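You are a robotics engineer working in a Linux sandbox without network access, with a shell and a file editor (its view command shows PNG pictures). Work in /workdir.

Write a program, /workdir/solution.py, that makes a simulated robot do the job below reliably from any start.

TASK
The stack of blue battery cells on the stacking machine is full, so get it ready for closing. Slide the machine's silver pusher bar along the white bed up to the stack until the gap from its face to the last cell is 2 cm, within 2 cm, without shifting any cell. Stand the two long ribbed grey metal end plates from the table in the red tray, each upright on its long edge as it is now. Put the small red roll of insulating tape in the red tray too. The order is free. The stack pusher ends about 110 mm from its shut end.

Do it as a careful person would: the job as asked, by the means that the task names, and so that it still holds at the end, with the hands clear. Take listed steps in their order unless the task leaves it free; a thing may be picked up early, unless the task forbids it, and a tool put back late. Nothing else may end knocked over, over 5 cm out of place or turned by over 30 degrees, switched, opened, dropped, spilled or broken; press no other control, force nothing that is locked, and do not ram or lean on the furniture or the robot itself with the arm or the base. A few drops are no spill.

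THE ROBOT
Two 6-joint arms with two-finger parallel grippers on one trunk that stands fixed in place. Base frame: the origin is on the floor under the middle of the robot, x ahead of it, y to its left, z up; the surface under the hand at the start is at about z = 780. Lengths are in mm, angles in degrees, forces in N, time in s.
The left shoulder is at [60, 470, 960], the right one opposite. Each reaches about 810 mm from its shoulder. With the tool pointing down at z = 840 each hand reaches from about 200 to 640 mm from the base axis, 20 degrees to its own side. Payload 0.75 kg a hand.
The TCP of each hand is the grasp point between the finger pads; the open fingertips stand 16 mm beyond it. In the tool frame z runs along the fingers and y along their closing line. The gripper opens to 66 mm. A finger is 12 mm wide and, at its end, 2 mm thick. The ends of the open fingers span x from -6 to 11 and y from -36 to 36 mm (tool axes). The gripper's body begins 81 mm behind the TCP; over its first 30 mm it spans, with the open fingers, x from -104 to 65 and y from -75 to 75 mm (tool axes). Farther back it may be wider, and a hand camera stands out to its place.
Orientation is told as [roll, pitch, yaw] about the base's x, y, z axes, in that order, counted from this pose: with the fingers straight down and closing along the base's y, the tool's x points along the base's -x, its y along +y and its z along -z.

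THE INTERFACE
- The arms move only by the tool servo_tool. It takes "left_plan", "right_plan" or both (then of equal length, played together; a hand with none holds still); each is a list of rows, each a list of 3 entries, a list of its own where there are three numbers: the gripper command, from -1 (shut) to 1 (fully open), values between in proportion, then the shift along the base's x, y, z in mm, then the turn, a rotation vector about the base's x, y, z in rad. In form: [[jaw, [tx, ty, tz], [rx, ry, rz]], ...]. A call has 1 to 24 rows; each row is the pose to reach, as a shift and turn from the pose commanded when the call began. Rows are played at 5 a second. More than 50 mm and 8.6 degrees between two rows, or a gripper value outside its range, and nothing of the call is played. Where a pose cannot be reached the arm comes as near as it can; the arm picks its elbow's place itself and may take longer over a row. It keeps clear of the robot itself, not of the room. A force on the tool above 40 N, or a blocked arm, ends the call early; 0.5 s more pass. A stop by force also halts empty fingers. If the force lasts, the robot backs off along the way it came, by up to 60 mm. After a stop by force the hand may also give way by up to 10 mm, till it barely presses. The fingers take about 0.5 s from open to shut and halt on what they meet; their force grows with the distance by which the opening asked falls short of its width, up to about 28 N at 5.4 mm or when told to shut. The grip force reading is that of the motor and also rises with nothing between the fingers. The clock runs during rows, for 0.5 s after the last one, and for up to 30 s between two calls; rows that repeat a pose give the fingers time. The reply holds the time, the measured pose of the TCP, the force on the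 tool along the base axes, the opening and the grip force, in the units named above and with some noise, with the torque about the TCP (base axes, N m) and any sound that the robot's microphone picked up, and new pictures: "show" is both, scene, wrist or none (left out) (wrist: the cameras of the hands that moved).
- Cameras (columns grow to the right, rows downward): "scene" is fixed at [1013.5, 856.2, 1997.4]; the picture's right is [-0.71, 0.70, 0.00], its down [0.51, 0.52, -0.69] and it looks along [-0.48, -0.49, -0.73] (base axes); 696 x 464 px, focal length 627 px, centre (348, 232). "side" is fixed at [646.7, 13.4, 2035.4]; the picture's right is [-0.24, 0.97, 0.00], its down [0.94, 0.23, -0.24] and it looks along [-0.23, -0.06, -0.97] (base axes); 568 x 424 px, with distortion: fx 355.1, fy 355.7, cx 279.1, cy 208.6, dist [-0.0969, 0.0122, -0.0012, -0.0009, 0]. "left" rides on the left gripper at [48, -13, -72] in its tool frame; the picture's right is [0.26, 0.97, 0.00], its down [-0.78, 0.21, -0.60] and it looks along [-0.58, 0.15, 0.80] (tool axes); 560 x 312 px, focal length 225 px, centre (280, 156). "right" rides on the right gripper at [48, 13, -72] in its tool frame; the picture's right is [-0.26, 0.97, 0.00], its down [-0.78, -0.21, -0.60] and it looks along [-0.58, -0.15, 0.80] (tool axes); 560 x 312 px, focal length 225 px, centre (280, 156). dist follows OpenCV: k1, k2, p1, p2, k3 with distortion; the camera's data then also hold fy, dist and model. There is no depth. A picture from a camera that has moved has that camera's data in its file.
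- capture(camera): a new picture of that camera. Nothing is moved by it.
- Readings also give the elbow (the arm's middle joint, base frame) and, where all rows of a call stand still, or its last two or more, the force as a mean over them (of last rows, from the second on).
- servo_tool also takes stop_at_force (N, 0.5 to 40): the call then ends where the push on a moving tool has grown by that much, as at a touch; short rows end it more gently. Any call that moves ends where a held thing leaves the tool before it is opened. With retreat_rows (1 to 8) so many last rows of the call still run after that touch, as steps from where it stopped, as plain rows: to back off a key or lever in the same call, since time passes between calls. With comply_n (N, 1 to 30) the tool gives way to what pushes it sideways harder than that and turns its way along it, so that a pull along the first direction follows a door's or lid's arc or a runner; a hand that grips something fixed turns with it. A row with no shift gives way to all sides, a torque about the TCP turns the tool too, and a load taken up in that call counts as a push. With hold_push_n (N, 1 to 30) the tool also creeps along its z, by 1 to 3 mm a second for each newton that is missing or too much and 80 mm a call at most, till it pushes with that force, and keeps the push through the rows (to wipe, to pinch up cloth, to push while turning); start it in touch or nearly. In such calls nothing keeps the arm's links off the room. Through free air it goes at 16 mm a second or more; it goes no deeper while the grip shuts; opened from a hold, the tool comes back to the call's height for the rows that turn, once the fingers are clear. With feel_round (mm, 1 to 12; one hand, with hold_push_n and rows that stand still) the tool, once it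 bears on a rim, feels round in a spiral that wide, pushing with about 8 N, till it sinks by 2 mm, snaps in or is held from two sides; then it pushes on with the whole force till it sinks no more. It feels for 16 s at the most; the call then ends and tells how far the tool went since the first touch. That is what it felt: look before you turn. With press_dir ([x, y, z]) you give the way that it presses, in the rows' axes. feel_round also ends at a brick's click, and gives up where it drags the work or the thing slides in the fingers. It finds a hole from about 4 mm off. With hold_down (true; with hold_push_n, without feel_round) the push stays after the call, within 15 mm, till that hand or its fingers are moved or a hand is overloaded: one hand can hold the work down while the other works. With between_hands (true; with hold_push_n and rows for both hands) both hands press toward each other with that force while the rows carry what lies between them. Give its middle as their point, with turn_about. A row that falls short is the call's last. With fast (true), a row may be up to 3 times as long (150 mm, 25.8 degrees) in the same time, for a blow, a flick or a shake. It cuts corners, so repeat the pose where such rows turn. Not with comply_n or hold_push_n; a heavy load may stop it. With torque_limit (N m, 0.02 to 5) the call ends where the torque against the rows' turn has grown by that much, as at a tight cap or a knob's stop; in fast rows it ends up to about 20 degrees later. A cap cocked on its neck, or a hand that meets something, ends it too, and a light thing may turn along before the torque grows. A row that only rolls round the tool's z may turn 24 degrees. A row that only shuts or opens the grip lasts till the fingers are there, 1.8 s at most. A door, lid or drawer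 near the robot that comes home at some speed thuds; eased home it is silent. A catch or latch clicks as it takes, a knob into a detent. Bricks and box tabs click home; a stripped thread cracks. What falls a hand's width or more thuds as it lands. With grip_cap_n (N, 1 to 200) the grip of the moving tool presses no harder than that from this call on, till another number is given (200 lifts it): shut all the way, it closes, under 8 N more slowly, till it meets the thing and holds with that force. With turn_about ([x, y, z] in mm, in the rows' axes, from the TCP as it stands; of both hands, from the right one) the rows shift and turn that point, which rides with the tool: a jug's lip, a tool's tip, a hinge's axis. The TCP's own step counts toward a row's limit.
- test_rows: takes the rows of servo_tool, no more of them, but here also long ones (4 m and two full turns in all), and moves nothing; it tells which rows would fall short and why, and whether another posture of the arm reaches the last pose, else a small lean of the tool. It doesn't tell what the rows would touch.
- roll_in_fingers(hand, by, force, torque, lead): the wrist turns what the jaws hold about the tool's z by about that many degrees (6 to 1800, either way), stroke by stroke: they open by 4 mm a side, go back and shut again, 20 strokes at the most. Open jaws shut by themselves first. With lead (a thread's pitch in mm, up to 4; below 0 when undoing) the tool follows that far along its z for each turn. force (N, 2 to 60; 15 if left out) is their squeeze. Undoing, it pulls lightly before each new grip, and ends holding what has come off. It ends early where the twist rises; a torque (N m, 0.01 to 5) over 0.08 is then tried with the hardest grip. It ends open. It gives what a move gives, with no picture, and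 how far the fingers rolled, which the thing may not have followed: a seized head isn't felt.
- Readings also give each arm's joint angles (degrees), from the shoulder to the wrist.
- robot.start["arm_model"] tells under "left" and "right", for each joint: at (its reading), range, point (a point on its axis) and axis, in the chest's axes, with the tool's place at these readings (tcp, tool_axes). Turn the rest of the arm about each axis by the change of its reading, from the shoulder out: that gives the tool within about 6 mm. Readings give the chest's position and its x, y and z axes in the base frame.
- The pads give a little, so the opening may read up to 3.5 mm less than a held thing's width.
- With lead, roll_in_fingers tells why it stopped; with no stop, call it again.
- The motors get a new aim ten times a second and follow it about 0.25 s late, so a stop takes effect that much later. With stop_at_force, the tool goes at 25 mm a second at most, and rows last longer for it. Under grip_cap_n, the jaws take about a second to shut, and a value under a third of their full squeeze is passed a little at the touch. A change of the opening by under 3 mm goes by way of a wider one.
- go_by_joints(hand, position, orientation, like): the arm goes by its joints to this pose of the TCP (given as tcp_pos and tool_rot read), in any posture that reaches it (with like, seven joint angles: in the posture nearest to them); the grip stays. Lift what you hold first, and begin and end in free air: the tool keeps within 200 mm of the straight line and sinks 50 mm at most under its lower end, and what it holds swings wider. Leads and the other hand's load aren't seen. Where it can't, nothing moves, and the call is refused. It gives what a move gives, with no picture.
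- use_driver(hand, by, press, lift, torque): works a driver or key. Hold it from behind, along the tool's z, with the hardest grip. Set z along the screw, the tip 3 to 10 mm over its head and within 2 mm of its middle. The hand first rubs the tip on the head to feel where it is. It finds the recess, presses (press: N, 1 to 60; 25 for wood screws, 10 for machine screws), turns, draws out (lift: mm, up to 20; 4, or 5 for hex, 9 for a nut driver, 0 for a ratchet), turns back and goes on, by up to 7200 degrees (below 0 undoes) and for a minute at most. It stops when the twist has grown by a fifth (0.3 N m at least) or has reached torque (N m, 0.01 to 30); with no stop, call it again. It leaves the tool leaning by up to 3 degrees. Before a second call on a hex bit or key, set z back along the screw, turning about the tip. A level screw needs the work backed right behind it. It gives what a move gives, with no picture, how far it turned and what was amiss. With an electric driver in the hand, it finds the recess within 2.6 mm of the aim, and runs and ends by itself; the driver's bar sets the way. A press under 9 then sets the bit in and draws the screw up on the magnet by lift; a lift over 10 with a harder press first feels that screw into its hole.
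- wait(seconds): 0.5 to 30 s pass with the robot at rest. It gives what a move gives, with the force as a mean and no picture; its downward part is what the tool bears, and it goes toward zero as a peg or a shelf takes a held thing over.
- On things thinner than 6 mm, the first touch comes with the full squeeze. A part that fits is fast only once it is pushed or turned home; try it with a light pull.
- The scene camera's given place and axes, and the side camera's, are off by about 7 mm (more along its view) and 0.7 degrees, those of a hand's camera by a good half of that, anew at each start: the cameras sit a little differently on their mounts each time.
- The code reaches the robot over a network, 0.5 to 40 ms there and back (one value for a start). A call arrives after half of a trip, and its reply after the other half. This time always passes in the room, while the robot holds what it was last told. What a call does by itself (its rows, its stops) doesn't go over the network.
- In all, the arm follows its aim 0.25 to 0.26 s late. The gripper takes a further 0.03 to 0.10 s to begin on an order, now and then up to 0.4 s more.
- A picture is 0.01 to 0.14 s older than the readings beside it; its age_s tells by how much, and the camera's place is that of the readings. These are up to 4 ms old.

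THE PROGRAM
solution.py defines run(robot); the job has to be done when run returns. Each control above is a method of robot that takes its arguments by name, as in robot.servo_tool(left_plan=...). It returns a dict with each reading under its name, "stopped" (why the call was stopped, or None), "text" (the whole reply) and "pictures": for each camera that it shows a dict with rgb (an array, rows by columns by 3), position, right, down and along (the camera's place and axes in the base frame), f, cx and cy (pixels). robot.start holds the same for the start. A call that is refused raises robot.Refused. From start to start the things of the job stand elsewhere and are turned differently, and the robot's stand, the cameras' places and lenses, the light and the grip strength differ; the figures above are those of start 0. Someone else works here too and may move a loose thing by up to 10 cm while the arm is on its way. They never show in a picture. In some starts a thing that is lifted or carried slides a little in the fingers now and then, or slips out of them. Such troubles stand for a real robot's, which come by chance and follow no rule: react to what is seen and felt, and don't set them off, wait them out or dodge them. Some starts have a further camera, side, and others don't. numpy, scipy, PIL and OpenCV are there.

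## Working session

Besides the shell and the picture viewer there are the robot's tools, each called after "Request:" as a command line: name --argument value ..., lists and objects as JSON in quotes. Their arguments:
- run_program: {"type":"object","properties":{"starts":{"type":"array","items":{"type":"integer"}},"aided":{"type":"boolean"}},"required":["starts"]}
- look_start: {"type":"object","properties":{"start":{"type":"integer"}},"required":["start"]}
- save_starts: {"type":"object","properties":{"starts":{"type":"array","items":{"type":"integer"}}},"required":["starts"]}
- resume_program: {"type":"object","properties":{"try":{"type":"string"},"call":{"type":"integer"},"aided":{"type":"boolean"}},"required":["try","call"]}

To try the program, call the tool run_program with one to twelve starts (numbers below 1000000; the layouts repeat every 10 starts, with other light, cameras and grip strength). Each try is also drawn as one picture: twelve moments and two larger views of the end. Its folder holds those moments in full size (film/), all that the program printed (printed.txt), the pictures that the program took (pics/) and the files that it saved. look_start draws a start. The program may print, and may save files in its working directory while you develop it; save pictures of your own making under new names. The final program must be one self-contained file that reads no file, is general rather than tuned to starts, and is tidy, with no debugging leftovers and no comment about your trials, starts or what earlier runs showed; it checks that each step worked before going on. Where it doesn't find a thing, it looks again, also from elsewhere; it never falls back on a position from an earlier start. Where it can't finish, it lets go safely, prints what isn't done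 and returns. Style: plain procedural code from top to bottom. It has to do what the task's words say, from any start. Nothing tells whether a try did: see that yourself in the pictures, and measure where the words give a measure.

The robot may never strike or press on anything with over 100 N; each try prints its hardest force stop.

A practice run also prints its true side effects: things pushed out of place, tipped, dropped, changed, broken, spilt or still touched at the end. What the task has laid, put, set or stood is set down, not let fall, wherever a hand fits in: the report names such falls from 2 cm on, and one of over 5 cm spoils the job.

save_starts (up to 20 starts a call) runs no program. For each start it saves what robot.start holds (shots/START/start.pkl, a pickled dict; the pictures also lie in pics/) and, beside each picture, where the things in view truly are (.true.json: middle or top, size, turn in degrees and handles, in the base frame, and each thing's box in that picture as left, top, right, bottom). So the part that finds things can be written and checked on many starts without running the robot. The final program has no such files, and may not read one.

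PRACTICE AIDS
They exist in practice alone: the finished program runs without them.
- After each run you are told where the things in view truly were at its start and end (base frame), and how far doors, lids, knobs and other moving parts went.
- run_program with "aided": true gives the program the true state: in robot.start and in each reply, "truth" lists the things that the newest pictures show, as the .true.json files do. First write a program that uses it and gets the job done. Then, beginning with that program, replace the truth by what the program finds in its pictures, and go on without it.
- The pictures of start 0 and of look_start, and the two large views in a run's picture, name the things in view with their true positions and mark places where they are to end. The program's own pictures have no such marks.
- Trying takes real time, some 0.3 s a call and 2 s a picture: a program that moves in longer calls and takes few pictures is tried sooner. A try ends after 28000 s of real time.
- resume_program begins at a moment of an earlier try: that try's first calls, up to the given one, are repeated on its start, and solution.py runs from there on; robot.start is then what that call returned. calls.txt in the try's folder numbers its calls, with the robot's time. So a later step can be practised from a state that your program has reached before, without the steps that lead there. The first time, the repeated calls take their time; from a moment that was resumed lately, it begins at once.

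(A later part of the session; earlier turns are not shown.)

```bash
cd /workdir; cat > common.py <<'E'
import pickle,json,glob,numpy as np,cv2
def load(i):
    s=pickle.load(open(f'/workdir/shots/{i}/start.pkl','rb'))
    th=[]
    for f in sorted(glob.glob(f'/workdir/shots/{i}/pics/*.true.json')):
        for t in json.load(open(f))['things']:
            if not any(t['name']==u['name'] and t.get('centre')==u.get('centre') for u in th): th.append(t)
    return s,th
E
python3 -c "
from common import *
for i in range(20):
    s,th=load(i)
    print('==',i,list(s['pictures']),s['left_tcp_pos'],s['right_tcp_pos'],s['chest position'],s['chest axes'][0])
    for c in ('scene','side'):
        p=s['pictures'].get(c)
        if p: print('  ',c,p['position'],p['along'],p['f'],p['rgb'].shape)
    for t in sorted(th,key=lambda t:t['name']):
        if t['name'] in('busbar','stack press button','cell call button'):continue
        print('    ',{k:v for k,v in t.items() if k not in('box','tilt','moves','pivot')})
"
python3 -c "
from common import *
for c in ('scene','side'):
  ims=[]
  for i in range(10):
    s,_=load(i); im=s['pictures'][c]['rgb'][:,:,::-1].copy(); im=cv2.resize(im,(696,464));cv2.putText(im,str(i),(10,30),0,1,(0,255,255),2); ims.append(im)
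  ims+= [ims[0]*0]*2
  cv2.imwrite(f'pics/m_{c}.png',np.vstack([np.hstack(ims[k:k+3]) for k in range(0,12,3)]))
"
```

```text
== 0 ['scene', 'right', 'left', 'side'] [282.4, 351.3, 1113.5] [300.4, -469.9, 1158.3] [-0.0, -0.1, 960.0] [1.0, 0.0, 0.0]
   scene [1013.5  856.2 1997.4] [-0.4806 -0.49   -0.7273] 627.4 (464, 696, 3)
   side [ 646.7   13.4 2035.4] [-0.2336 -0.0577 -0.9706] 355.1 (424, 568, 3)
     {'name': 'clamp switch', 'centre': [560.0, -608.0, 838.0], 'handles': [[560.0, -608.0, 844.0]], 'axis': [0.0, 0.0, -1.0], 'now': -45.0, 'shut_open': [-45.0, 45.0]}
     {'name': 'insulating tape', 'centre': [390.0, -147.0, 789.0], 'size': [62.0, 62.0, 19.0], 'yaw': 17.0, 'foot_top_z': [780.0, 799.0]}
     {'name': 'pusher back button', 'centre': [560.0, -430.0, 832.0], 'handles': [[560.0, -430.0, 838.0]], 'axis': [0.0, 0.0, -1.0], 'now': -0.0, 'shut_open': [0.0, 5.0]}
     {'name': 'reject tray', 'centre': [395.0, 106.0, 805.0], 'size': [330.0, 200.0, 50.0], 'yaw': 172.0, 'foot_top_z': [780.0, 830.0]}
     {'name': 'ribbed end plate', 'centre': [274.0, 424.0, 816.0], 'size': [26.0, 300.0, 72.0], 'yaw': 6.0, 'foot_top_z': [780.0, 852.0]}
     {'name': 'ribbed end plate', 'centre': [353.0, 400.0, 816.0], 'size': [26.0, 300.0, 72.0], 'yaw': 0.0, 'foot_top_z': [780.0, 852.0]}
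     {'name': 'stack pusher', 'centre': [788.0, 301.0, 899.0], 'handles': [[730.0, 309.0, 952.0]], 'axis': [0.0, -1.0, 0.0], 'now': -150.0, 'shut_open': [90.0, -500.0]}
== 1 ['scene', 'right', 'left', 'side'] [358.0, 310.8, 1113.5] [300.6, -469.7, 1158.8] [0.1, 0.0, 960.0] [1.0, 0.0, 0.0]
   scene [1008.8  733.6 1501. ] [-0.6299 -0.5424 -0.5558] 531.5 (464, 696, 3)
   side [ 663.   249.8 1988.3] [-0.2235 -0.045  -0.9737] 431.2 (424, 568, 3)
     {'name': 'clamp switch', 'centre': [560.0, -608.0, 838.0], 'handles': [[560.0, -608.0, 844.0]], 'axis': [0.0, 0.0, -1.0], 'now': -45.0, 'shut_open': [-45.0, 45.0]}
     {'name': 'insulating tape', 'centre': [364.0, -160.0, 789.0], 'size': [62.0, 62.0, 19.0], 'yaw': -127.0, 'foot_top_z': [780.0, 799.0]}
     {'name': 'pusher back button', 'centre': [560.0, -430.0, 832.0], 'handles': [[560.0, -430.0, 838.0]], 'axis': [0.0, 0.0, -1.0], 'now': -0.0, 'shut_open': [0.0, 5.0]}
     {'name': 'reject tray', 'centre': [345.0, 70.0, 805.0], 'size': [330.0, 200.0, 50.0], 'yaw': -90.0, 'foot_top_z': [780.0, 830.0]}
     {'name': 'ribbed end plate', 'centre': [283.0, 400.0, 816.0], 'size': [26.0, 300.0, 72.0], 'yaw': 0.0, 'foot_top_z': [780.0, 852.0]}
     {'name': 'ribbed end plate', 'centre': [353.0, 400.0, 816.0], 'size': [26.0, 300.0, 72.0], 'yaw': 0.0, 'foot_top_z': [780.0, 852.0]}
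     {'name': 'stack pusher', 'centre': [788.0, 301.0, 899.0], 'handles': [[730.0, 309.0, 952.0]], 'axis': [0.0, -1.0, 0.0], 'now': -150.0, 'shut_open': [90.0, -500.0]}
== 2 ['scene', 'right', 'left', 'side'] [283.6, 307.9, 1157.6] [300.6, -470.4, 1158.1] [0.2, -0.0, 960.0] [1.0, 0.0, 0.0]
   scene [ 754.7  678.2 1744.1] [-0.366  -0.557  -0.7455] 454.2 (464, 696, 3)
   side [ 599.7 -239.9 1973.7] [-0.1551  0.2562 -0.9541] 422.3 (424, 568, 3)
     {'name': 'clamp switch', 'centre': [560.0, -608.0, 838.0], 'handles': [[560.0, -608.0, 844.0]], 'axis': [0.0, 0.0, -1.0], 'now': -45.0, 'shut_open': [-45.0, 45.0]}
     {'name': 'insulating tape', 'centre': [355.0, -207.0, 789.0], 'size': [62.0, 62.0, 19.0], 'yaw': 117.0, 'foot_top_z': [780.0, 799.0]}
     {'name': 'pusher back button', 'centre': [560.0, -430.0, 832.0], 'handles': [[560.0, -430.0, 838.0]], 'axis': [0.0, 0.0, -1.0], 'now': -0.0, 'shut_open': [0.0, 5.0]}
     {'name': 'reject tray', 'centre': [345.0, 70.0, 805.0], 'size': [330.0, 200.0, 50.0], 'yaw': -90.0, 'foot_top_z': [780.0, 830.0]}
     {'name': 'ribbed end plate', 'centre': [283.0, 400.0, 816.0], 'size': [26.0, 300.0, 72.0], 'yaw': 0.0, 'foot_top_z': [780.0, 852.0]}
     {'name': 'ribbed end plate', 'centre': [336.0, 416.0, 816.0], 'size': [26.0, 300.0, 72.0], 'yaw': 174.0, 'foot_top_z': [780.0, 852.0]}
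     {'name': 'stack pusher', 'centre': [788.0, 301.0, 899.0], 'handles': [[730.0, 309.0, 952.0]], 'axis': [0.0, -1.0, 0.0], 'now': -150.0, 'shut_open': [90.0, -500.0]}
== 3 ['scene', 'right', 'left', 'side'] [307.4, 284.3, 1113.5] [300.2, -470.2, 1158.4] [-0.0, -0.2, 960.0] [1.0, 0.0, 0.0]
   scene [1068.2  284.9 1812.5] [-0.5588 -0.1825 -0.8089] 514.1 (464, 696, 3)
   side [ 527.6 -213.5 2006.3] [-0.0517  0.3071 -0.9503] 522.9 (424, 568, 3)
     {'name': 'clamp switch', 'centre': [560.0, -608.0, 838.0], 'handles': [[560.0, -608.0, 844.0]], 'axis': [0.0, 0.0, -1.0], 'now': -45.0, 'shut_open': [-45.0, 45.0]}
     {'name': 'insulating tape', 'centre': [361.0, -123.0, 789.0], 'size': [62.0, 62.0, 19.0], 'yaw': -130.0, 'foot_top_z': [780.0, 799.0]}
     {'name': 'pusher back button', 'centre': [560.0, -430.0, 832.0], 'handles': [[560.0, -430.0, 838.0]], 'axis': [0.0, 0.0, -1.0], 'now': -0.0, 'shut_open': [0.0, 5.0]}
     {'name': 'reject tray', 'centre': [393.0, 94.0, 805.0], 'size': [330.0, 200.0, 50.0], 'yaw': -171.0, 'foot_top_z': [780.0, 830.0]}
     {'name': 'ribbed end plate', 'centre': [283.0, 400.0, 816.0], 'size': [26.0, 300.0, 72.0], 'yaw': 0.0, 'foot_top_z': [780.0, 852.0]}
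     {'name': 'ribbed end plate', 'centre': [441.0, 383.0, 816.0], 'size': [26.0, 300.0, 72.0], 'yaw': -140.0, 'foot_top_z': [780.0, 852.0]}
     {'name': 'stack pusher', 'centre': [788.0, 301.0, 899.0], 'handles': [[730.0, 309.0, 952.0]], 'axis': [0.0, -1.0, 0.0], 'now': -150.0, 'shut_open': [90.0, -500.0]}
== 4 ['scene', 'right', 'left', 'side'] [296.0, 295.9, 1149.9] [300.3, -470.1, 1158.0] [0.1, -0.0, 960.0] [1.0, 0.0, 0.0]
   scene [1289.2   57.2 1646.2] [-0.7522 -0.0214 -0.6586] 596.0 (464, 696, 3)
   side [ 673.2  -49.8 2026.7] [-0.247   0.0538 -0.9675] 394.8 (424, 568, 3)
     {'name': 'clamp switch', 'centre': [560.0, -558.0, 838.0], 'handles': [[560.0, -558.0, 844.0]], 'axis': [0.0, 0.0, -1.0], 'now': -45.0, 'shut_open': [-45.0, 45.0]}
     {'name': 'insulating tape', 'centre': [337.0, -216.0, 789.0], 'size': [62.0, 62.0, 19.0], 'yaw': 175.0, 'foot_top_z': [780.0, 799.0]}
     {'name': 'main switch', 'centre': [325.0, -757.0, 852.0], 'handles': [[325.0, -757.0, 859.0]], 'axis': [0.0, 0.0, -1.0], 'now': 0.0, 'shut_open': [-90.0, 0.0]}
     {'name': 'pusher back button', 'centre': [560.0, -380.0, 832.0], 'handles': [[560.0, -380.0, 838.0]], 'axis': [0.0, 0.0, -1.0], 'now': -0.0, 'shut_open': [0.0, 5.0]}
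     {'name': 'reject tray', 'centre': [412.0, 111.0, 805.0], 'size': [330.0, 200.0, 50.0], 'yaw': -7.0, 'foot_top_z': [780.0, 830.0]}
     {'name': 'ribbed end plate', 'centre': [311.0, 429.0, 816.0], 'size': [26.0, 300.0, 72.0], 'yaw': -7.0, 'foot_top_z': [780.0, 852.0]}
     {'name': 'ribbed end plate', 'centre': [383.0, 394.0, 816.0], 'size': [26.0, 300.0, 72.0], 'yaw': 5.0, 'foot_top_z': [780.0, 852.0]}
     {'name': 'stack pusher', 'centre': [788.0, 351.0, 899.0], 'handles': [[730.0, 359.0, 952.0]], 'axis': [0.0, -1.0, 0.0], 'now': -150.0, 'shut_open': [90.0, -500.0]}
== 5 ['scene', 'right', 'left', 'side'] [404.2, 408.9, 1113.2] [300.8, -470.0, 1158.1] [0.0, 0.2, 960.0] [1.0, 0.0, 0.0]
   scene [1111.5   39.3 1824. ] [-0.5738 -0.016  -0.8189] 579.4 (464, 696, 3)
   side [ 258.5 -117.1 2022.2] [ 0.1407  0.2938 -0.9454] 421.8 (424, 568, 3)
     {'name': 'busbar tray', 'centre': [450.0, 670.0, 790.0], 'size': [190.0, 110.0, 20.0], 'yaw': -90.0, 'foot_top_z': [780.0, 800.0]}
     {'name': 'clamp switch', 'centre': [560.0, -558.0, 838.0], 'handles': [[560.0, -558.0, 844.0]], 'axis': [0.0, 0.0, -1.0], 'now': -45.0, 'shut_open': [-45.0, 45.0]}
     {'name': 'insulating tape', 'centre': [331.0, -140.0, 789.0], 'size': [62.0, 62.0, 19.0], 'yaw': -1.0, 'foot_top_z': [780.0, 799.0]}
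     {'name': 'main switch', 'centre': [325.0, -757.0, 852.0], 'handles': [[325.0, -757.0, 859.0]], 'axis': [0.0, 0.0, -1.0], 'now': 0.0, 'shut_open': [-90.0, 0.0]}
     {'name': 'pusher back button', 'centre': [560.0, -380.0, 832.0], 'handles': [[560.0, -380.0, 838.0]], 'axis': [0.0, 0.0, -1.0], 'now': -0.0, 'shut_open': [0.0, 5.0]}
     {'name': 'reject tray', 'centre': [417.0, 54.0, 805.0], 'size': [330.0, 200.0, 50.0], 'yaw': -5.0, 'foot_top_z': [780.0, 830.0]}
     {'name': 'ribbed end plate', 'centre': [283.0, 450.0, 816.0], 'size': [26.0, 300.0, 72.0], 'yaw': 0.0, 'foot_top_z': [780.0, 852.0]}
     {'name': 'ribbed end plate', 'centre': [353.0, 450.0, 816.0], 'size': [26.0, 300.0, 72.0], 'yaw': 0.0, 'foot_top_z': [780.0, 852.0]}
     {'name': 'stack pusher', 'centre': [788.0, 351.0, 899.0], 'handles': [[730.0, 359.0, 952.0]], 'axis': [0.0, -1.0, 0.0], 'now': -150.0, 'shut_open': [90.0, -500.0]}
== 6 ['scene', 'right', 'left', 'side'] [290.4, 301.8, 1165.8] [300.5, -470.1, 1158.3] [0.1, -0.1, 959.9] [1.0, 0.0, 0.0]
   scene [1207.3  791.8 1945.3] [-0.585  -0.4292 -0.6882] 637.4 (464, 696, 3)
   side [ 812.9 -291.4 2320.4] [-0.3278  0.243  -0.913 ] 522.9 (424, 568, 3)
     {'name': 'clamp switch', 'centre': [560.0, -608.0, 838.0], 'handles': [[560.0, -608.0, 844.0]], 'axis': [0.0, 0.0, -1.0], 'now': -45.0, 'shut_open': [-45.0, 45.0]}
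     {'name': 'insulating tape', 'centre': [333.0, -157.0, 789.0], 'size': [62.0, 62.0, 19.0], 'yaw': 129.0, 'foot_top_z': [780.0, 799.0]}
     {'name': 'pusher back button', 'centre': [560.0, -430.0, 832.0], 'handles': [[560.0, -430.0, 838.0]], 'axis': [0.0, 0.0, -1.0], 'now': -0.0, 'shut_open': [0.0, 5.0]}
     {'name': 'reject tray', 'centre': [371.0, 45.0, 805.0], 'size': [330.0, 200.0, 50.0], 'yaw': 173.0, 'foot_top_z': [780.0, 830.0]}
     {'name': 'ribbed end plate', 'centre': [274.0, 456.0, 816.0], 'size': [26.0, 300.0, 72.0], 'yaw': -4.0, 'foot_top_z': [780.0, 852.0]}
     {'name': 'ribbed end plate', 'centre': [353.0, 410.0, 816.0], 'size': [26.0, 300.0, 72.0], 'yaw': 1.0, 'foot_top_z': [780.0, 852.0]}
     {'name': 'stack pusher', 'centre': [788.0, 301.0, 899.0], 'handles': [[730.0, 309.0, 952.0]], 'axis': [0.0, -1.0, 0.0], 'now': -150.0, 'shut_open': [90.0, -500.0]}
== 7 ['scene', 'right', 'left', 'side'] [329.8, 317.2, 1113.3] [300.3, -470.1, 1158.5] [0.0, 0.0, 960.0] [1.0, 0.0, 0.0]
   scene [1035.1  -61.8 1843.5] [-0.5444  0.0492 -0.8374] 557.5 (464, 696, 3)
   side [ 476.7 -321.  1966.8] [-0.0173  0.3862 -0.9222] 469.9 (424, 568, 3)
     {'name': 'clamp switch', 'centre': [560.0, -608.0, 838.0], 'handles': [[560.0, -608.0, 844.0]], 'axis': [0.0, 0.0, -1.0], 'now': -45.0, 'shut_open': [-45.0, 45.0]}
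     {'name': 'insulating tape', 'centre': [287.0, -191.0, 789.0], 'size': [62.0, 62.0, 19.0], 'yaw': 50.0, 'foot_top_z': [780.0, 799.0]}
     {'name': 'pusher back button', 'centre': [560.0, -430.0, 832.0], 'handles': [[560.0, -430.0, 838.0]], 'axis': [0.0, 0.0, -1.0], 'now': -0.0, 'shut_open': [0.0, 5.0]}
     {'name': 'reject tray', 'centre': [400.0, 52.0, 805.0], 'size': [330.0, 200.0, 50.0], 'yaw': 165.0, 'foot_top_z': [780.0, 830.0]}
     {'name': 'ribbed end plate', 'centre': [283.0, 400.0, 816.0], 'size': [26.0, 300.0, 72.0], 'yaw': 0.0, 'foot_top_z': [780.0, 852.0]}
     {'name': 'ribbed end plate', 'centre': [353.0, 400.0, 816.0], 'size': [26.0, 300.0, 72.0], 'yaw': 0.0, 'foot_top_z': [780.0, 852.0]}
     {'name': 'stack pusher', 'centre': [788.0, 301.0, 899.0], 'handles': [[730.0, 309.0, 952.0]], 'axis': [0.0, -1.0, 0.0], 'now': -150.0, 'shut_open': [90.0, -500.0]}
== 8 ['scene', 'right', 'left', 'side'] [318.5, 271.3, 1142.6] [300.4, -470.0, 1158.6] [-0.0, 0.1, 959.9] [1.0, 0.0, 0.0]
   scene [1039.3  670.  1610.3] [-0.6254 -0.4561 -0.6332] 512.3 (464, 696, 3)
   side [ 575.1  -97.1 2039.5] [-0.1114  0.2561 -0.9602] 522.9 (424, 568, 3)
     {'name': 'clamp switch', 'centre': [560.0, -608.0, 838.0], 'handles': [[560.0, -608.0, 844.0]], 'axis': [0.0, 0.0, -1.0], 'now': -45.0, 'shut_open': [-45.0, 45.0]}
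     {'name': 'insulating tape', 'centre': [265.0, -142.0, 789.0], 'size': [62.0, 62.0, 19.0], 'yaw': 1.0, 'foot_top_z': [780.0, 799.0]}
     {'name': 'pusher back button', 'centre': [560.0, -430.0, 832.0], 'handles': [[560.0, -430.0, 838.0]], 'axis': [0.0, 0.0, -1.0], 'now': -0.0, 'shut_open': [0.0, 5.0]}
     {'name': 'reject tray', 'centre': [387.0, 65.0, 805.0], 'size': [330.0, 200.0, 50.0], 'yaw': -156.0, 'foot_top_z': [780.0, 830.0]}
     {'name': 'ribbed end plate', 'centre': [274.0, 424.0, 816.0], 'size': [26.0, 300.0, 72.0], 'yaw': 8.0, 'foot_top_z': [780.0, 852.0]}
     {'name': 'ribbed end plate', 'centre': [353.0, 400.0, 816.0], 'size': [26.0, 300.0, 72.0], 'yaw': 0.0, 'foot_top_z': [780.0, 852.0]}
     {'name': 'stack pusher', 'centre': [788.0, 301.0, 899.0], 'handles': [[730.0, 309.0, 952.0]], 'axis': [0.0, -1.0, 0.0], 'now': -150.0, 'shut_open': [90.0, -500.0]}
== 9 ['scene', 'right', 'left', 'side'] [349.3, 319.5, 1113.4] [287.3, -42.0, 1111.1] [0.1, 0.1, 960.1] [1.0, -0.0002, 0.0]
   scene [ 749.5 -389.  1709.8] [-0.2743  0.5132 -0.8133] 562.2 (464, 696, 3)
   side [ 802.8  186.  1869.7] [-0.3333 -0.028  -0.9424] 446.3 (424, 568, 3)
     {'name': 'insulating tape', 'centre': [367.0, -217.0, 789.0], 'size': [62.0, 62.0, 19.0], 'yaw': 77.0, 'foot_top_z': [780.0, 799.0]}
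     {'name': 'reject tray', 'centre': [404.0, 22.0, 805.0], 'size': [330.0, 200.0, 50.0], 'yaw': 19.0, 'foot_top_z': [780.0, 830.0]}
     {'name': 'ribbed end plate', 'centre': [274.0, 387.0, 816.0], 'size': [26.0, 300.0, 72.0], 'yaw': -177.0, 'foot_top_z': [780.0, 852.0]}
     {'name': 'ribbed end plate', 'centre': [354.0, 354.0, 816.0], 'size': [26.0, 300.0, 72.0], 'yaw': -11.0, 'foot_top_z': [780.0, 852.0]}
     {'name': 'stack pusher', 'centre': [788.0, 301.0, 899.0], 'handles': [[730.0, 308.0, 952.0]], 'axis': [0.0, -1.0, 0.0], 'now': -150.0, 'shut_open': [90.0, -500.0]}
== 10 ['scene', 'right', 'left', 'side'] [301.4, 361.4, 1188.0] [300.3, -470.1, 1158.2] [-0.1, 0.1, 960.0] [1.0, 0.0, 0.0]
   scene [ 739.3  768.4 1708.4] [-0.3064 -0.5666 -0.7649] 637.4 (464, 696, 3)
   side [ 687.7 -180.6 2000.3] [-0.327   0.2238 -0.9181] 392.9 (424, 568, 3)
     {'name': 'clamp switch', 'centre': [560.0, -608.0, 838.0], 'handles': [[560.0, -608.0, 844.0]], 'axis': [0.0, 0.0, -1.0], 'now': -45.0, 'shut_open': [-45.0, 45.0]}
     {'name': 'insulating tape', 'centre': [390.0, -147.0, 789.0], 'size': [62.0, 62.0, 19.0], 'yaw': 17.0, 'foot_top_z': [780.0, 799.0]}
     {'name': 'pusher back button', 'centre': [560.0, -430.0, 832.0], 'handles': [[560.0, -430.0, 838.0]], 'axis': [0.0, 0.0, -1.0], 'now': -0.0, 'shut_open': [0.0, 5.0]}
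     {'name': 'reject tray', 'centre': [395.0, 106.0, 805.0], 'size': [330.0, 200.0, 50.0], 'yaw': 172.0, 'foot_top_z': [780.0, 830.0]}
     {'name': 'ribbed end plate', 'centre': [274.0, 424.0, 816.0], 'size': [26.0, 300.0, 72.0], 'yaw': 6.0, 'foot_top_z': [780.0, 852.0]}
     {'name': 'ribbed end plate', 'centre': [353.0, 400.0, 816.0], 'size': [26.0, 300.0, 72.0], 'yaw': 0.0, 'foot_top_z': [780.0, 852.0]}
     {'name': 'stack pusher', 'centre': [788.0, 301.0, 899.0], 'handles': [[730.0, 309.0, 952.0]], 'axis': [0.0, -1.0, 0.0], 'now': -150.0, 'shut_open': [90.0, -500.0]}
== 11 ['scene', 'right', 'left', 'side'] [291.0, 301.1, 1179.5] [300.6, -469.9, 1158.7] [0.1, -0.0, 959.8] [1.0, 0.0, 0.0]
   scene [1110.4  161.6 1778.8] [-0.593  -0.1088 -0.7978] 553.7 (464, 696, 3)
   side [ 610.4 -229.1 1983.6] [-0.1392  0.3338 -0.9323] 522.9 (424, 568, 3)
     {'name': 'clamp switch', 'centre': [560.0, -608.0, 838.0], 'handles': [[560.0, -608.0, 844.0]], 'axis': [0.0, 0.0, -1.0], 'now': -45.0, 'shut_open': [-45.0, 45.0]}
     {'name': 'insulating tape', 'centre': [364.0, -160.0, 789.0], 'size': [62.0, 62.0, 19.0], 'yaw': -127.0, 'foot_top_z': [780.0, 799.0]}
     {'name': 'pusher back button', 'centre': [560.0, -430.0, 832.0], 'handles': [[560.0, -430.0, 838.0]], 'axis': [0.0, 0.0, -1.0], 'now': -0.0, 'shut_open': [0.0, 5.0]}
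     {'name': 'reject tray', 'centre': [345.0, 70.0, 805.0], 'size': [330.0, 200.0, 50.0], 'yaw': -90.0, 'foot_top_z': [780.0, 830.0]}
     {'name': 'ribbed end plate', 'centre': [283.0, 400.0, 816.0], 'size': [26.0, 300.0, 72.0], 'yaw': 0.0, 'foot_top_z': [780.0, 852.0]}
     {'name': 'ribbed end plate', 'centre': [353.0, 400.0, 816.0], 'size': [26.0, 300.0, 72.0], 'yaw': 0.0, 'foot_top_z': [780.0, 852.0]}
     {'name': 'stack pusher', 'centre': [788.0, 301.0, 899.0], 'handles': [[730.0, 309.0, 952.0]], 'axis': [0.0, -1.0, 0.0], 'now': -150.0, 'shut_open': [90.0, -500.0]}
== 12 ['scene', 'right', 'left', 'side'] [320.1, 269.9, 1112.6] [300.7, -470.6, 1158.1] [-0.1, -0.1, 960.0] [1.0, 0.0, 0.0]
   scene [1286.3  248.2 1539.7] [-0.7921 -0.1603 -0.5889] 606.8 (464, 696, 3)
   side [ 534.    62.  2024.4] [-0.1277 -0.1081 -0.9859] 285.5 (424, 568, 3)
     {'name': 'clamp switch', 'centre': [560.0, -608.0, 838.0], 'handles': [[560.0, -608.0, 844.0]], 'axis': [0.0, 0.0, -1.0], 'now': -45.0, 'shut_open': [-45.0, 45.0]}
     {'name': 'insulating tape', 'centre': [355.0, -207.0, 789.0], 'size': [62.0, 62.0, 19.0], 'yaw': 117.0, 'foot_top_z': [780.0, 799.0]}
     {'name': 'pusher back button', 'centre': [560.0, -430.0, 832.0], 'handles': [[560.0, -430.0, 838.0]], 'axis': [0.0, 0.0, -1.0], 'now': -0.0, 'shut_open': [0.0, 5.0]}
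     {'name': 'reject tray', 'centre': [345.0, 70.0, 805.0], 'size': [330.0, 200.0, 50.0], 'yaw': -90.0, 'foot_top_z': [780.0, 830.0]}
     {'name': 'ribbed end plate', 'centre': [283.0, 400.0, 816.0], 'size': [26.0, 300.0, 72.0], 'yaw': 0.0, 'foot_top_z': [780.0, 852.0]}
     {'name': 'ribbed end plate', 'centre': [336.0, 416.0, 816.0], 'size': [26.0, 300.0, 72.0], 'yaw': 174.0, 'foot_top_z': [780.0, 852.0]}
     {'name': 'stack pusher', 'centre': [788.0, 301.0, 899.0], 'handles': [[730.0, 309.0, 952.0]], 'axis': [0.0, -1.0, 0.0], 'now': -150.0, 'shut_open': [90.0, -500.0]}
== 13 ['scene', 'right', 'left', 'side'] [313.5, 277.8, 1142.2] [300.3, -470.2, 1158.4] [0.1, 0.1, 960.2] [1.0, 0.0, 0.0]
   scene [ 788.7  754.8 1676.1] [-0.3936 -0.6201 -0.6786] 488.9 (464, 696, 3)
   side [ 610.8 -303.9 1970.1] [-0.1203  0.3876 -0.914 ] 522.9 (424, 568, 3)
     {'name': 'clamp switch', 'centre': [560.0, -608.0, 838.0], 'handles': [[560.0, -608.0, 844.0]], 'axis': [0.0, 0.0, -1.0], 'now': -45.0, 'shut_open': [-45.0, 45.0]}
     {'name': 'insulating tape', 'centre': [361.0, -123.0, 789.0], 'size': [62.0, 62.0, 19.0], 'yaw': -130.0, 'foot_top_z': [780.0, 799.0]}
     {'name': 'pusher back button', 'centre': [560.0, -430.0, 832.0], 'handles': [[560.0, -430.0, 838.0]], 'axis': [0.0, 0.0, -1.0], 'now': -0.0, 'shut_open': [0.0, 5.0]}
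     {'name': 'reject tray', 'centre': [393.0, 94.0, 805.0], 'size': [330.0, 200.0, 50.0], 'yaw': -171.0, 'foot_top_z': [780.0, 830.0]}
     {'name': 'ribbed end plate', 'centre': [283.0, 400.0, 816.0], 'size': [26.0, 300.0, 72.0], 'yaw': 0.0, 'foot_top_z': [780.0, 852.0]}
     {'name': 'ribbed end plate', 'centre': [441.0, 383.0, 816.0], 'size': [26.0, 300.0, 72.0], 'yaw': -140.0, 'foot_top_z': [780.0, 852.0]}
     {'name': 'stack pusher', 'centre': [788.0, 301.0, 899.0], 'handles': [[730.0, 309.0, 952.0]], 'axis': [0.0, -1.0, 0.0], 'now': -150.0, 'shut_open': [90.0, -500.0]}
== 14 ['scene', 'right', 'left', 'side'] [387.8, 340.8, 1112.8] [300.4, -470.0, 1158.0] [-0.1, 0.0, 960.0] [1.0, 0.0, 0.0]
   scene [1442.3  112.2 1999.3] [-0.6711 -0.0539 -0.7394] 637.4 (464, 696, 3)
   side [ 781.1 -152.9 1982.4] [-0.3786  0.1793 -0.908 ] 381.2 (424, 568, 3)
     {'name': 'clamp switch', 'centre': [560.0, -558.0, 838.0], 'handles': [[560.0, -558.0, 844.0]], 'axis': [0.0, 0.0, -1.0], 'now': -45.0, 'shut_open': [-45.0, 45.0]}
     {'name': 'insulating tape', 'centre': [337.0, -216.0, 789.0], 'size': [62.0, 62.0, 19.0], 'yaw': 175.0, 'foot_top_z': [780.0, 799.0]}
     {'name': 'main switch', 'centre': [325.0, -757.0, 852.0], 'handles': [[325.0, -757.0, 859.0]], 'axis': [0.0, 0.0, -1.0], 'now': 0.0, 'shut_open': [-90.0, 0.0]}
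     {'name': 'pusher back button', 'centre': [560.0, -380.0, 832.0], 'handles': [[560.0, -380.0, 838.0]], 'axis': [0.0, 0.0, -1.0], 'now': -0.0, 'shut_open': [0.0, 5.0]}
     {'name': 'reject tray', 'centre': [412.0, 111.0, 805.0], 'size': [330.0, 200.0, 50.0], 'yaw': -7.0, 'foot_top_z': [780.0, 830.0]}
     {'name': 'ribbed end plate', 'centre': [311.0, 429.0, 816.0], 'size': [26.0, 300.0, 72.0], 'yaw': -7.0, 'foot_top_z': [780.0, 852.0]}
     {'name': 'ribbed end plate', 'centre': [383.0, 394.0, 816.0], 'size': [26.0, 300.0, 72.0], 'yaw': 5.0, 'foot_top_z': [780.0, 852.0]}
     {'name': 'stack pusher', 'centre': [788.0, 351.0, 899.0], 'handles': [[730.0, 359.0, 952.0]], 'axis': [0.0, -1.0, 0.0], 'now': -150.0, 'shut_open': [90.0, -500.0]}
== 15 ['scene', 'right', 'left', 'side'] [376.7, 375.4, 1113.2] [300.6, -470.0, 1158.2] [0.2, -0.1, 960.0] [1.0, 0.0, 0.0]
   scene [1029.8  717.  1585.7] [-0.6199 -0.4816 -0.6195] 501.4 (464, 696, 3)
   side [ 818.1  -61.5 1984.4] [-0.3718  0.0688 -0.9258] 400.1 (424, 568, 3)
     {'name': 'clamp switch', 'centre': [560.0, -558.0, 838.0], 'handles': [[560.0, -558.0, 844.0]], 'axis': [0.0, 0.0, -1.0], 'now': -45.0, 'shut_open': [-45.0, 45.0]}
     {'name': 'insulating tape', 'centre': [331.0, -140.0, 789.0], 'size': [62.0, 62.0, 19.0], 'yaw': -1.0, 'foot_top_z': [780.0, 799.0]}
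     {'name': 'main switch', 'centre': [325.0, -757.0, 852.0], 'handles': [[325.0, -757.0, 859.0]], 'axis': [0.0, 0.0, -1.0], 'now': 0.0, 'shut_open': [-90.0, 0.0]}
     {'name': 'pusher back button', 'centre': [560.0, -380.0, 832.0], 'handles': [[560.0, -380.0, 838.0]], 'axis': [0.0, 0.0, -1.0], 'now': -0.0, 'shut_open': [0.0, 5.0]}
     {'name': 'reject tray', 'centre': [417.0, 54.0, 805.0], 'size': [330.0, 200.0, 50.0], 'yaw': -5.0, 'foot_top_z': [780.0, 830.0]}
     {'name': 'ribbed end plate', 'centre': [283.0, 450.0, 816.0], 'size': [26.0, 300.0, 72.0], 'yaw': 0.0, 'foot_top_z': [780.0, 852.0]}
     {'name': 'ribbed end plate', 'centre': [353.0, 450.0, 816.0], 'size': [26.0, 300.0, 72.0], 'yaw': 0.0, 'foot_top_z': [780.0, 852.0]}
     {'name': 'stack pusher', 'centre': [788.0, 351.0, 899.0], 'handles': [[730.0, 359.0, 952.0]], 'axis': [0.0, -1.0, 0.0], 'now': -150.0, 'shut_open': [90.0, -500.0]}
== 16 ['scene', 'right', 'left', 'side'] [348.5, 333.3, 1113.0] [300.7, -470.0, 1158.4] [0.1, 0.1, 960.1] [1.0, 0.0, 0.0]
   scene [ 776.8 -696.9 2141.6] [-0.2529  0.5208 -0.8153] 637.4 (464, 696, 3)
   side [ 444.1  262.4 2047.6] [ 0.0205 -0.0369 -0.9991] 461.8 (424, 568, 3)
     {'name': 'busbar tray', 'centre': [450.0, 620.0, 790.0], 'size': [190.0, 110.0, 20.0], 'yaw': -90.0, 'foot_top_z': [780.0, 800.0]}
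     {'name': 'clamp switch', 'centre': [560.0, -608.0, 838.0], 'handles': [[560.0, -608.0, 844.0]], 'axis': [0.0, 0.0, -1.0], 'now': -45.0, 'shut_open': [-45.0, 45.0]}
     {'name': 'insulating tape', 'centre': [333.0, -157.0, 789.0], 'size': [62.0, 62.0, 19.0], 'yaw': 129.0, 'foot_top_z': [780.0, 799.0]}
     {'name': 'pusher back button', 'centre': [560.0, -430.0, 832.0], 'handles': [[560.0, -430.0, 838.0]], 'axis': [0.0, 0.0, -1.0], 'now': -0.0, 'shut_open': [0.0, 5.0]}
     {'name': 'reject tray', 'centre': [371.0, 45.0, 805.0], 'size': [330.0, 200.0, 50.0], 'yaw': 173.0, 'foot_top_z': [780.0, 830.0]}
     {'name': 'ribbed end plate', 'centre': [274.0, 456.0, 816.0], 'size': [26.0, 300.0, 72.0], 'yaw': -4.0, 'foot_top_z': [780.0, 852.0]}
     {'name': 'ribbed end plate', 'centre': [353.0, 410.0, 816.0], 'size': [26.0, 300.0, 72.0], 'yaw': 1.0, 'foot_top_z': [780.0, 852.0]}
     {'name': 'stack pusher', 'centre': [788.0, 301.0, 899.0], 'handles': [[730.0, 309.0, 952.0]], 'axis': [0.0, -1.0, 0.0], 'now': -150.0, 'shut_open': [90.0, -500.0]}
== 17 ['scene', 'right', 'left', 'side'] [320.5, 314.2, 1113.7] [288.4, -34.0, 1109.1] [-0.2, -0.2, 959.9] [1.0, -0.0002, 0.0]
   scene [1079.4    2.6 1700.9] [-0.6257  0.1473 -0.766 ] 637.4 (464, 696, 3)
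   side [ 831.   307.9 2242.6] [-0.2615 -0.0659 -0.963 ] 522.9 (424, 568, 3)
     {'name': 'insulating tape', 'centre': [287.0, -191.0, 789.0], 'size': [62.0, 62.0, 19.0], 'yaw': 50.0, 'foot_top_z': [780.0, 799.0]}
     {'name': 'reject tray', 'centre': [400.0, 52.0, 805.0], 'size': [330.0, 200.0, 50.0], 'yaw': 165.0, 'foot_top_z': [780.0, 830.0]}
     {'name': 'ribbed end plate', 'centre': [283.0, 400.0, 816.0], 'size': [26.0, 300.0, 72.0], 'yaw': 0.0, 'foot_top_z': [780.0, 852.0]}
     {'name': 'ribbed end plate', 'centre': [353.0, 400.0, 816.0], 'size': [26.0, 300.0, 72.0], 'yaw': 0.0, 'foot_top_z': [780.0, 852.0]}
     {'name': 'stack pusher', 'centre': [788.0, 301.0, 899.0], 'handles': [[730.0, 308.0, 952.0]], 'axis': [0.0, -1.0, 0.0], 'now': -150.0, 'shut_open': [90.0, -500.0]}
== 18 ['scene', 'right', 'left', 'side'] [303.3, 288.4, 1169.0] [300.2, -469.8, 1158.4] [-0.0, -0.0, 959.9] [1.0, 0.0, 0.0]
   scene [1068.7  647.  1604.1] [-0.6438 -0.4371 -0.6281] 518.4 (464, 696, 3)
   side [ 856.3  123.8 1973.4] [-0.3401 -0.0774 -0.9372] 448.8 (424, 568, 3)
     {'name': 'clamp switch', 'centre': [560.0, -608.0, 838.0], 'handles': [[560.0, -608.0, 844.0]], 'axis': [0.0, 0.0, -1.0], 'now': -45.0, 'shut_open': [-45.0, 45.0]}
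     {'name': 'insulating tape', 'centre': [265.0, -142.0, 789.0], 'size': [62.0, 62.0, 19.0], 'yaw': 1.0, 'foot_top_z': [780.0, 799.0]}
     {'name': 'pusher back button', 'centre': [560.0, -430.0, 832.0], 'handles': [[560.0, -430.0, 838.0]], 'axis': [0.0, 0.0, -1.0], 'now': -0.0, 'shut_open': [0.0, 5.0]}
     {'name': 'reject tray', 'centre': [387.0, 65.0, 805.0], 'size': [330.0, 200.0, 50.0], 'yaw': -156.0, 'foot_top_z': [780.0, 830.0]}
     {'name': 'ribbed end plate', 'centre': [274.0, 424.0, 816.0], 'size': [26.0, 300.0, 72.0], 'yaw': 8.0, 'foot_top_z': [780.0, 852.0]}
     {'name': 'ribbed end plate', 'centre': [353.0, 400.0, 816.0], 'size': [26.0, 300.0, 72.0], 'yaw': 0.0, 'foot_top_z': [780.0, 852.0]}
     {'name': 'stack pusher', 'centre': [788.0, 301.0, 899.0], 'handles': [[730.0, 309.0, 952.0]], 'axis': [0.0, -1.0, 0.0], 'now': -150.0, 'shut_open': [90.0, -500.0]}
== 19 ['scene', 'right', 'left', 'side'] [328.2, 259.8, 1113.1] [300.4, -470.3, 1157.9] [-0.3, -0.0, 960.1] [1.0, 0.0, 0.0]
   scene [ 716.9  782.3 1648. ] [-0.3163 -0.6798 -0.6616] 488.0 (464, 696, 3)
   side [ 794.2  -90.3 1965.3] [-0.3618  0.0764 -0.9291] 408.0 (424, 568, 3)
     {'name': 'clamp switch', 'centre': [560.0, -608.0, 838.0], 'handles': [[560.0, -608.0, 844.0]], 'axis': [0.0, 0.0, -1.0], 'now': -45.0, 'shut_open': [-45.0, 45.0]}
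     {'name': 'insulating tape', 'centre': [367.0, -217.0, 789.0], 'size': [62.0, 62.0, 19.0], 'yaw': 77.0, 'foot_top_z': [780.0, 799.0]}
     {'name': 'pusher back button', 'centre': [560.0, -430.0, 832.0], 'handles': [[560.0, -430.0, 838.0]], 'axis': [0.0, 0.0, -1.0], 'now': -0.0, 'shut_open': [0.0, 5.0]}
     {'name': 'reject tray', 'centre': [404.0, 22.0, 805.0], 'size': [330.0, 200.0, 50.0], 'yaw': 19.0, 'foot_top_z': [780.0, 830.0]}
     {'name': 'ribbed end plate', 'centre': [274.0, 387.0, 816.0], 'size': [26.0, 300.0, 72.0], 'yaw': -177.0, 'foot_top_z': [780.0, 852.0]}
     {'name': 'ribbed end plate', 'centre': [354.0, 354.0, 816.0], 'size': [26.0, 300.0, 72.0], 'yaw': -11.0, 'foot_top_z': [780.0, 852.0]}
     {'name': 'stack pusher', 'centre': [788.0, 301.0, 899.0], 'handles': [[730.0, 309.0, 952.0]], 'axis': [0.0, -1.0, 0.0], 'now': -150.0, 'shut_open': [90.0, -500.0]}
```

View /workdir/pics/m_scene.png

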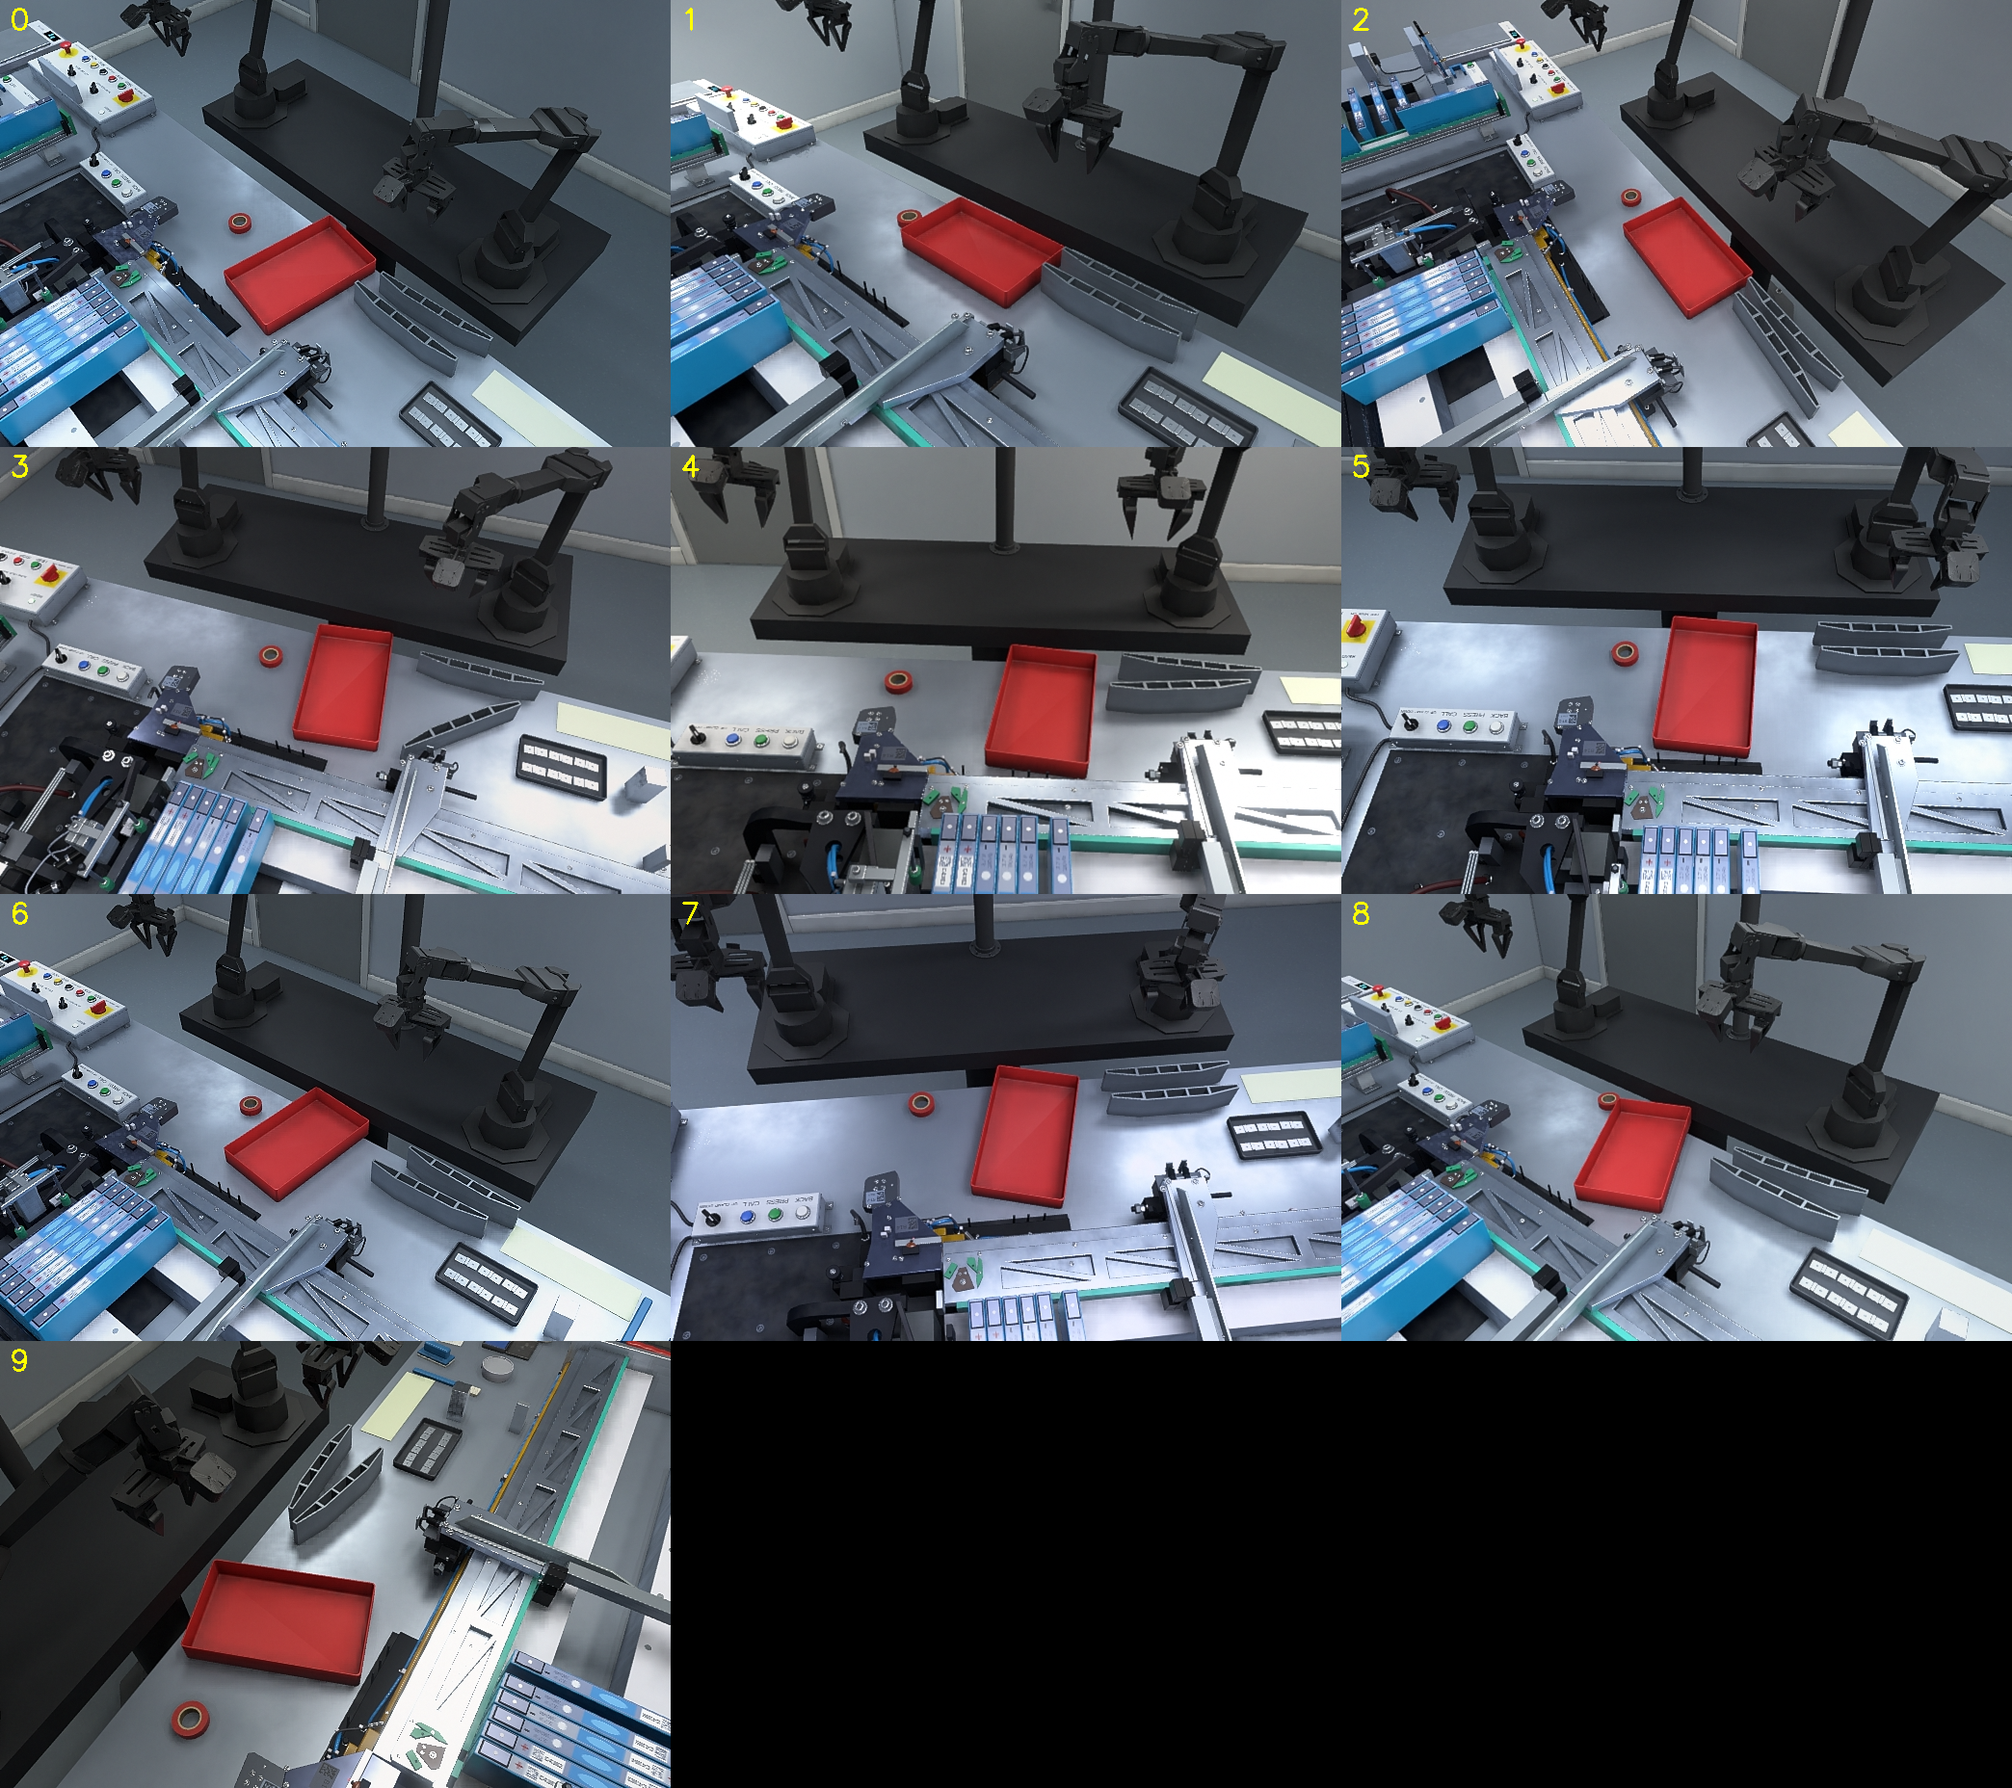

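```bash
cd /workdir; cat >> common.py <<'E'
def project(p,P):
    P=np.asarray(P,float)-p['position']
    z=P@p['along']; x=P@p['right']/z; y=P@p['down']/z
    if p.get('dist') is not None:
        k1,k2,p1,p2,k3=p['dist']; r=x*x+y*y; g=1+r*(k1+r*(k2+r*k3))
        x,y=x*g+2*p1*x*y+p2*(r+2*x*x),y*g+p1*(r+2*y*y)+2*p2*x*y
    return np.stack([p['cx']+p['f']*x,p['cy']+p.get('fy',p['f'])*y],-1)
def ortho(p,z,x0,x1,y0,y1,res=1.0):
    X,Y=np.meshgrid(np.arange(x0,x1,res),np.arange(y0,y1,res),indexing='ij')
    uv=project(p,np.stack([X,Y,np.full_like(X,z,dtype=float)],-1)).astype(np.float32)-0.5
    return cv2.remap(p['rgb'],uv[...,0],uv[...,1],cv2.INTER_CUBIC)
def grid(im,x0,y0,res,step=50):
    im=im[:,:,::-1].copy()
    for x in range(int(np.ceil(x0/step))*step,int(x0+im.shape[0]*res),step):
        r=int((x-x0)/res); cv2.line(im,(0,r),(8,r),(0,255,255)); cv2.putText(im,str(x),(10,r+4),0,.35,(0,255,255))
        for y in range(int(np.ceil(y0/step))*step,int(y0+im.shape[1]*res),step):
            cv2.circle(im,(int((y-y0)/res),r),1,(0,255,255),-1)
    for y in range(int(np.ceil(y0/step))*step,int(y0+im.shape[1]*res),step):
        c=int((y-y0)/res); cv2.line(im,(c,0),(c,8),(0,255,255)); cv2.putText(im,str(y),(c-10,20),0,.35,(0,255,255))
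    return im
E
python3 -c "
from common import *
ims=[]
for i,c in ((17,'side'),(9,'side'),(14,'scene'),(16,'scene')):
    s,_=load(i); ims.append(cv2.resize(s['pictures'][c]['rgb'][:,:,::-1],(1000,720),interpolation=cv2.INTER_CUBIC))
cv2.imwrite('pics/a.png',np.vstack([np.hstack(ims[:2]),np.hstack(ims[2:])]))
"
```

```text
(no output)
```

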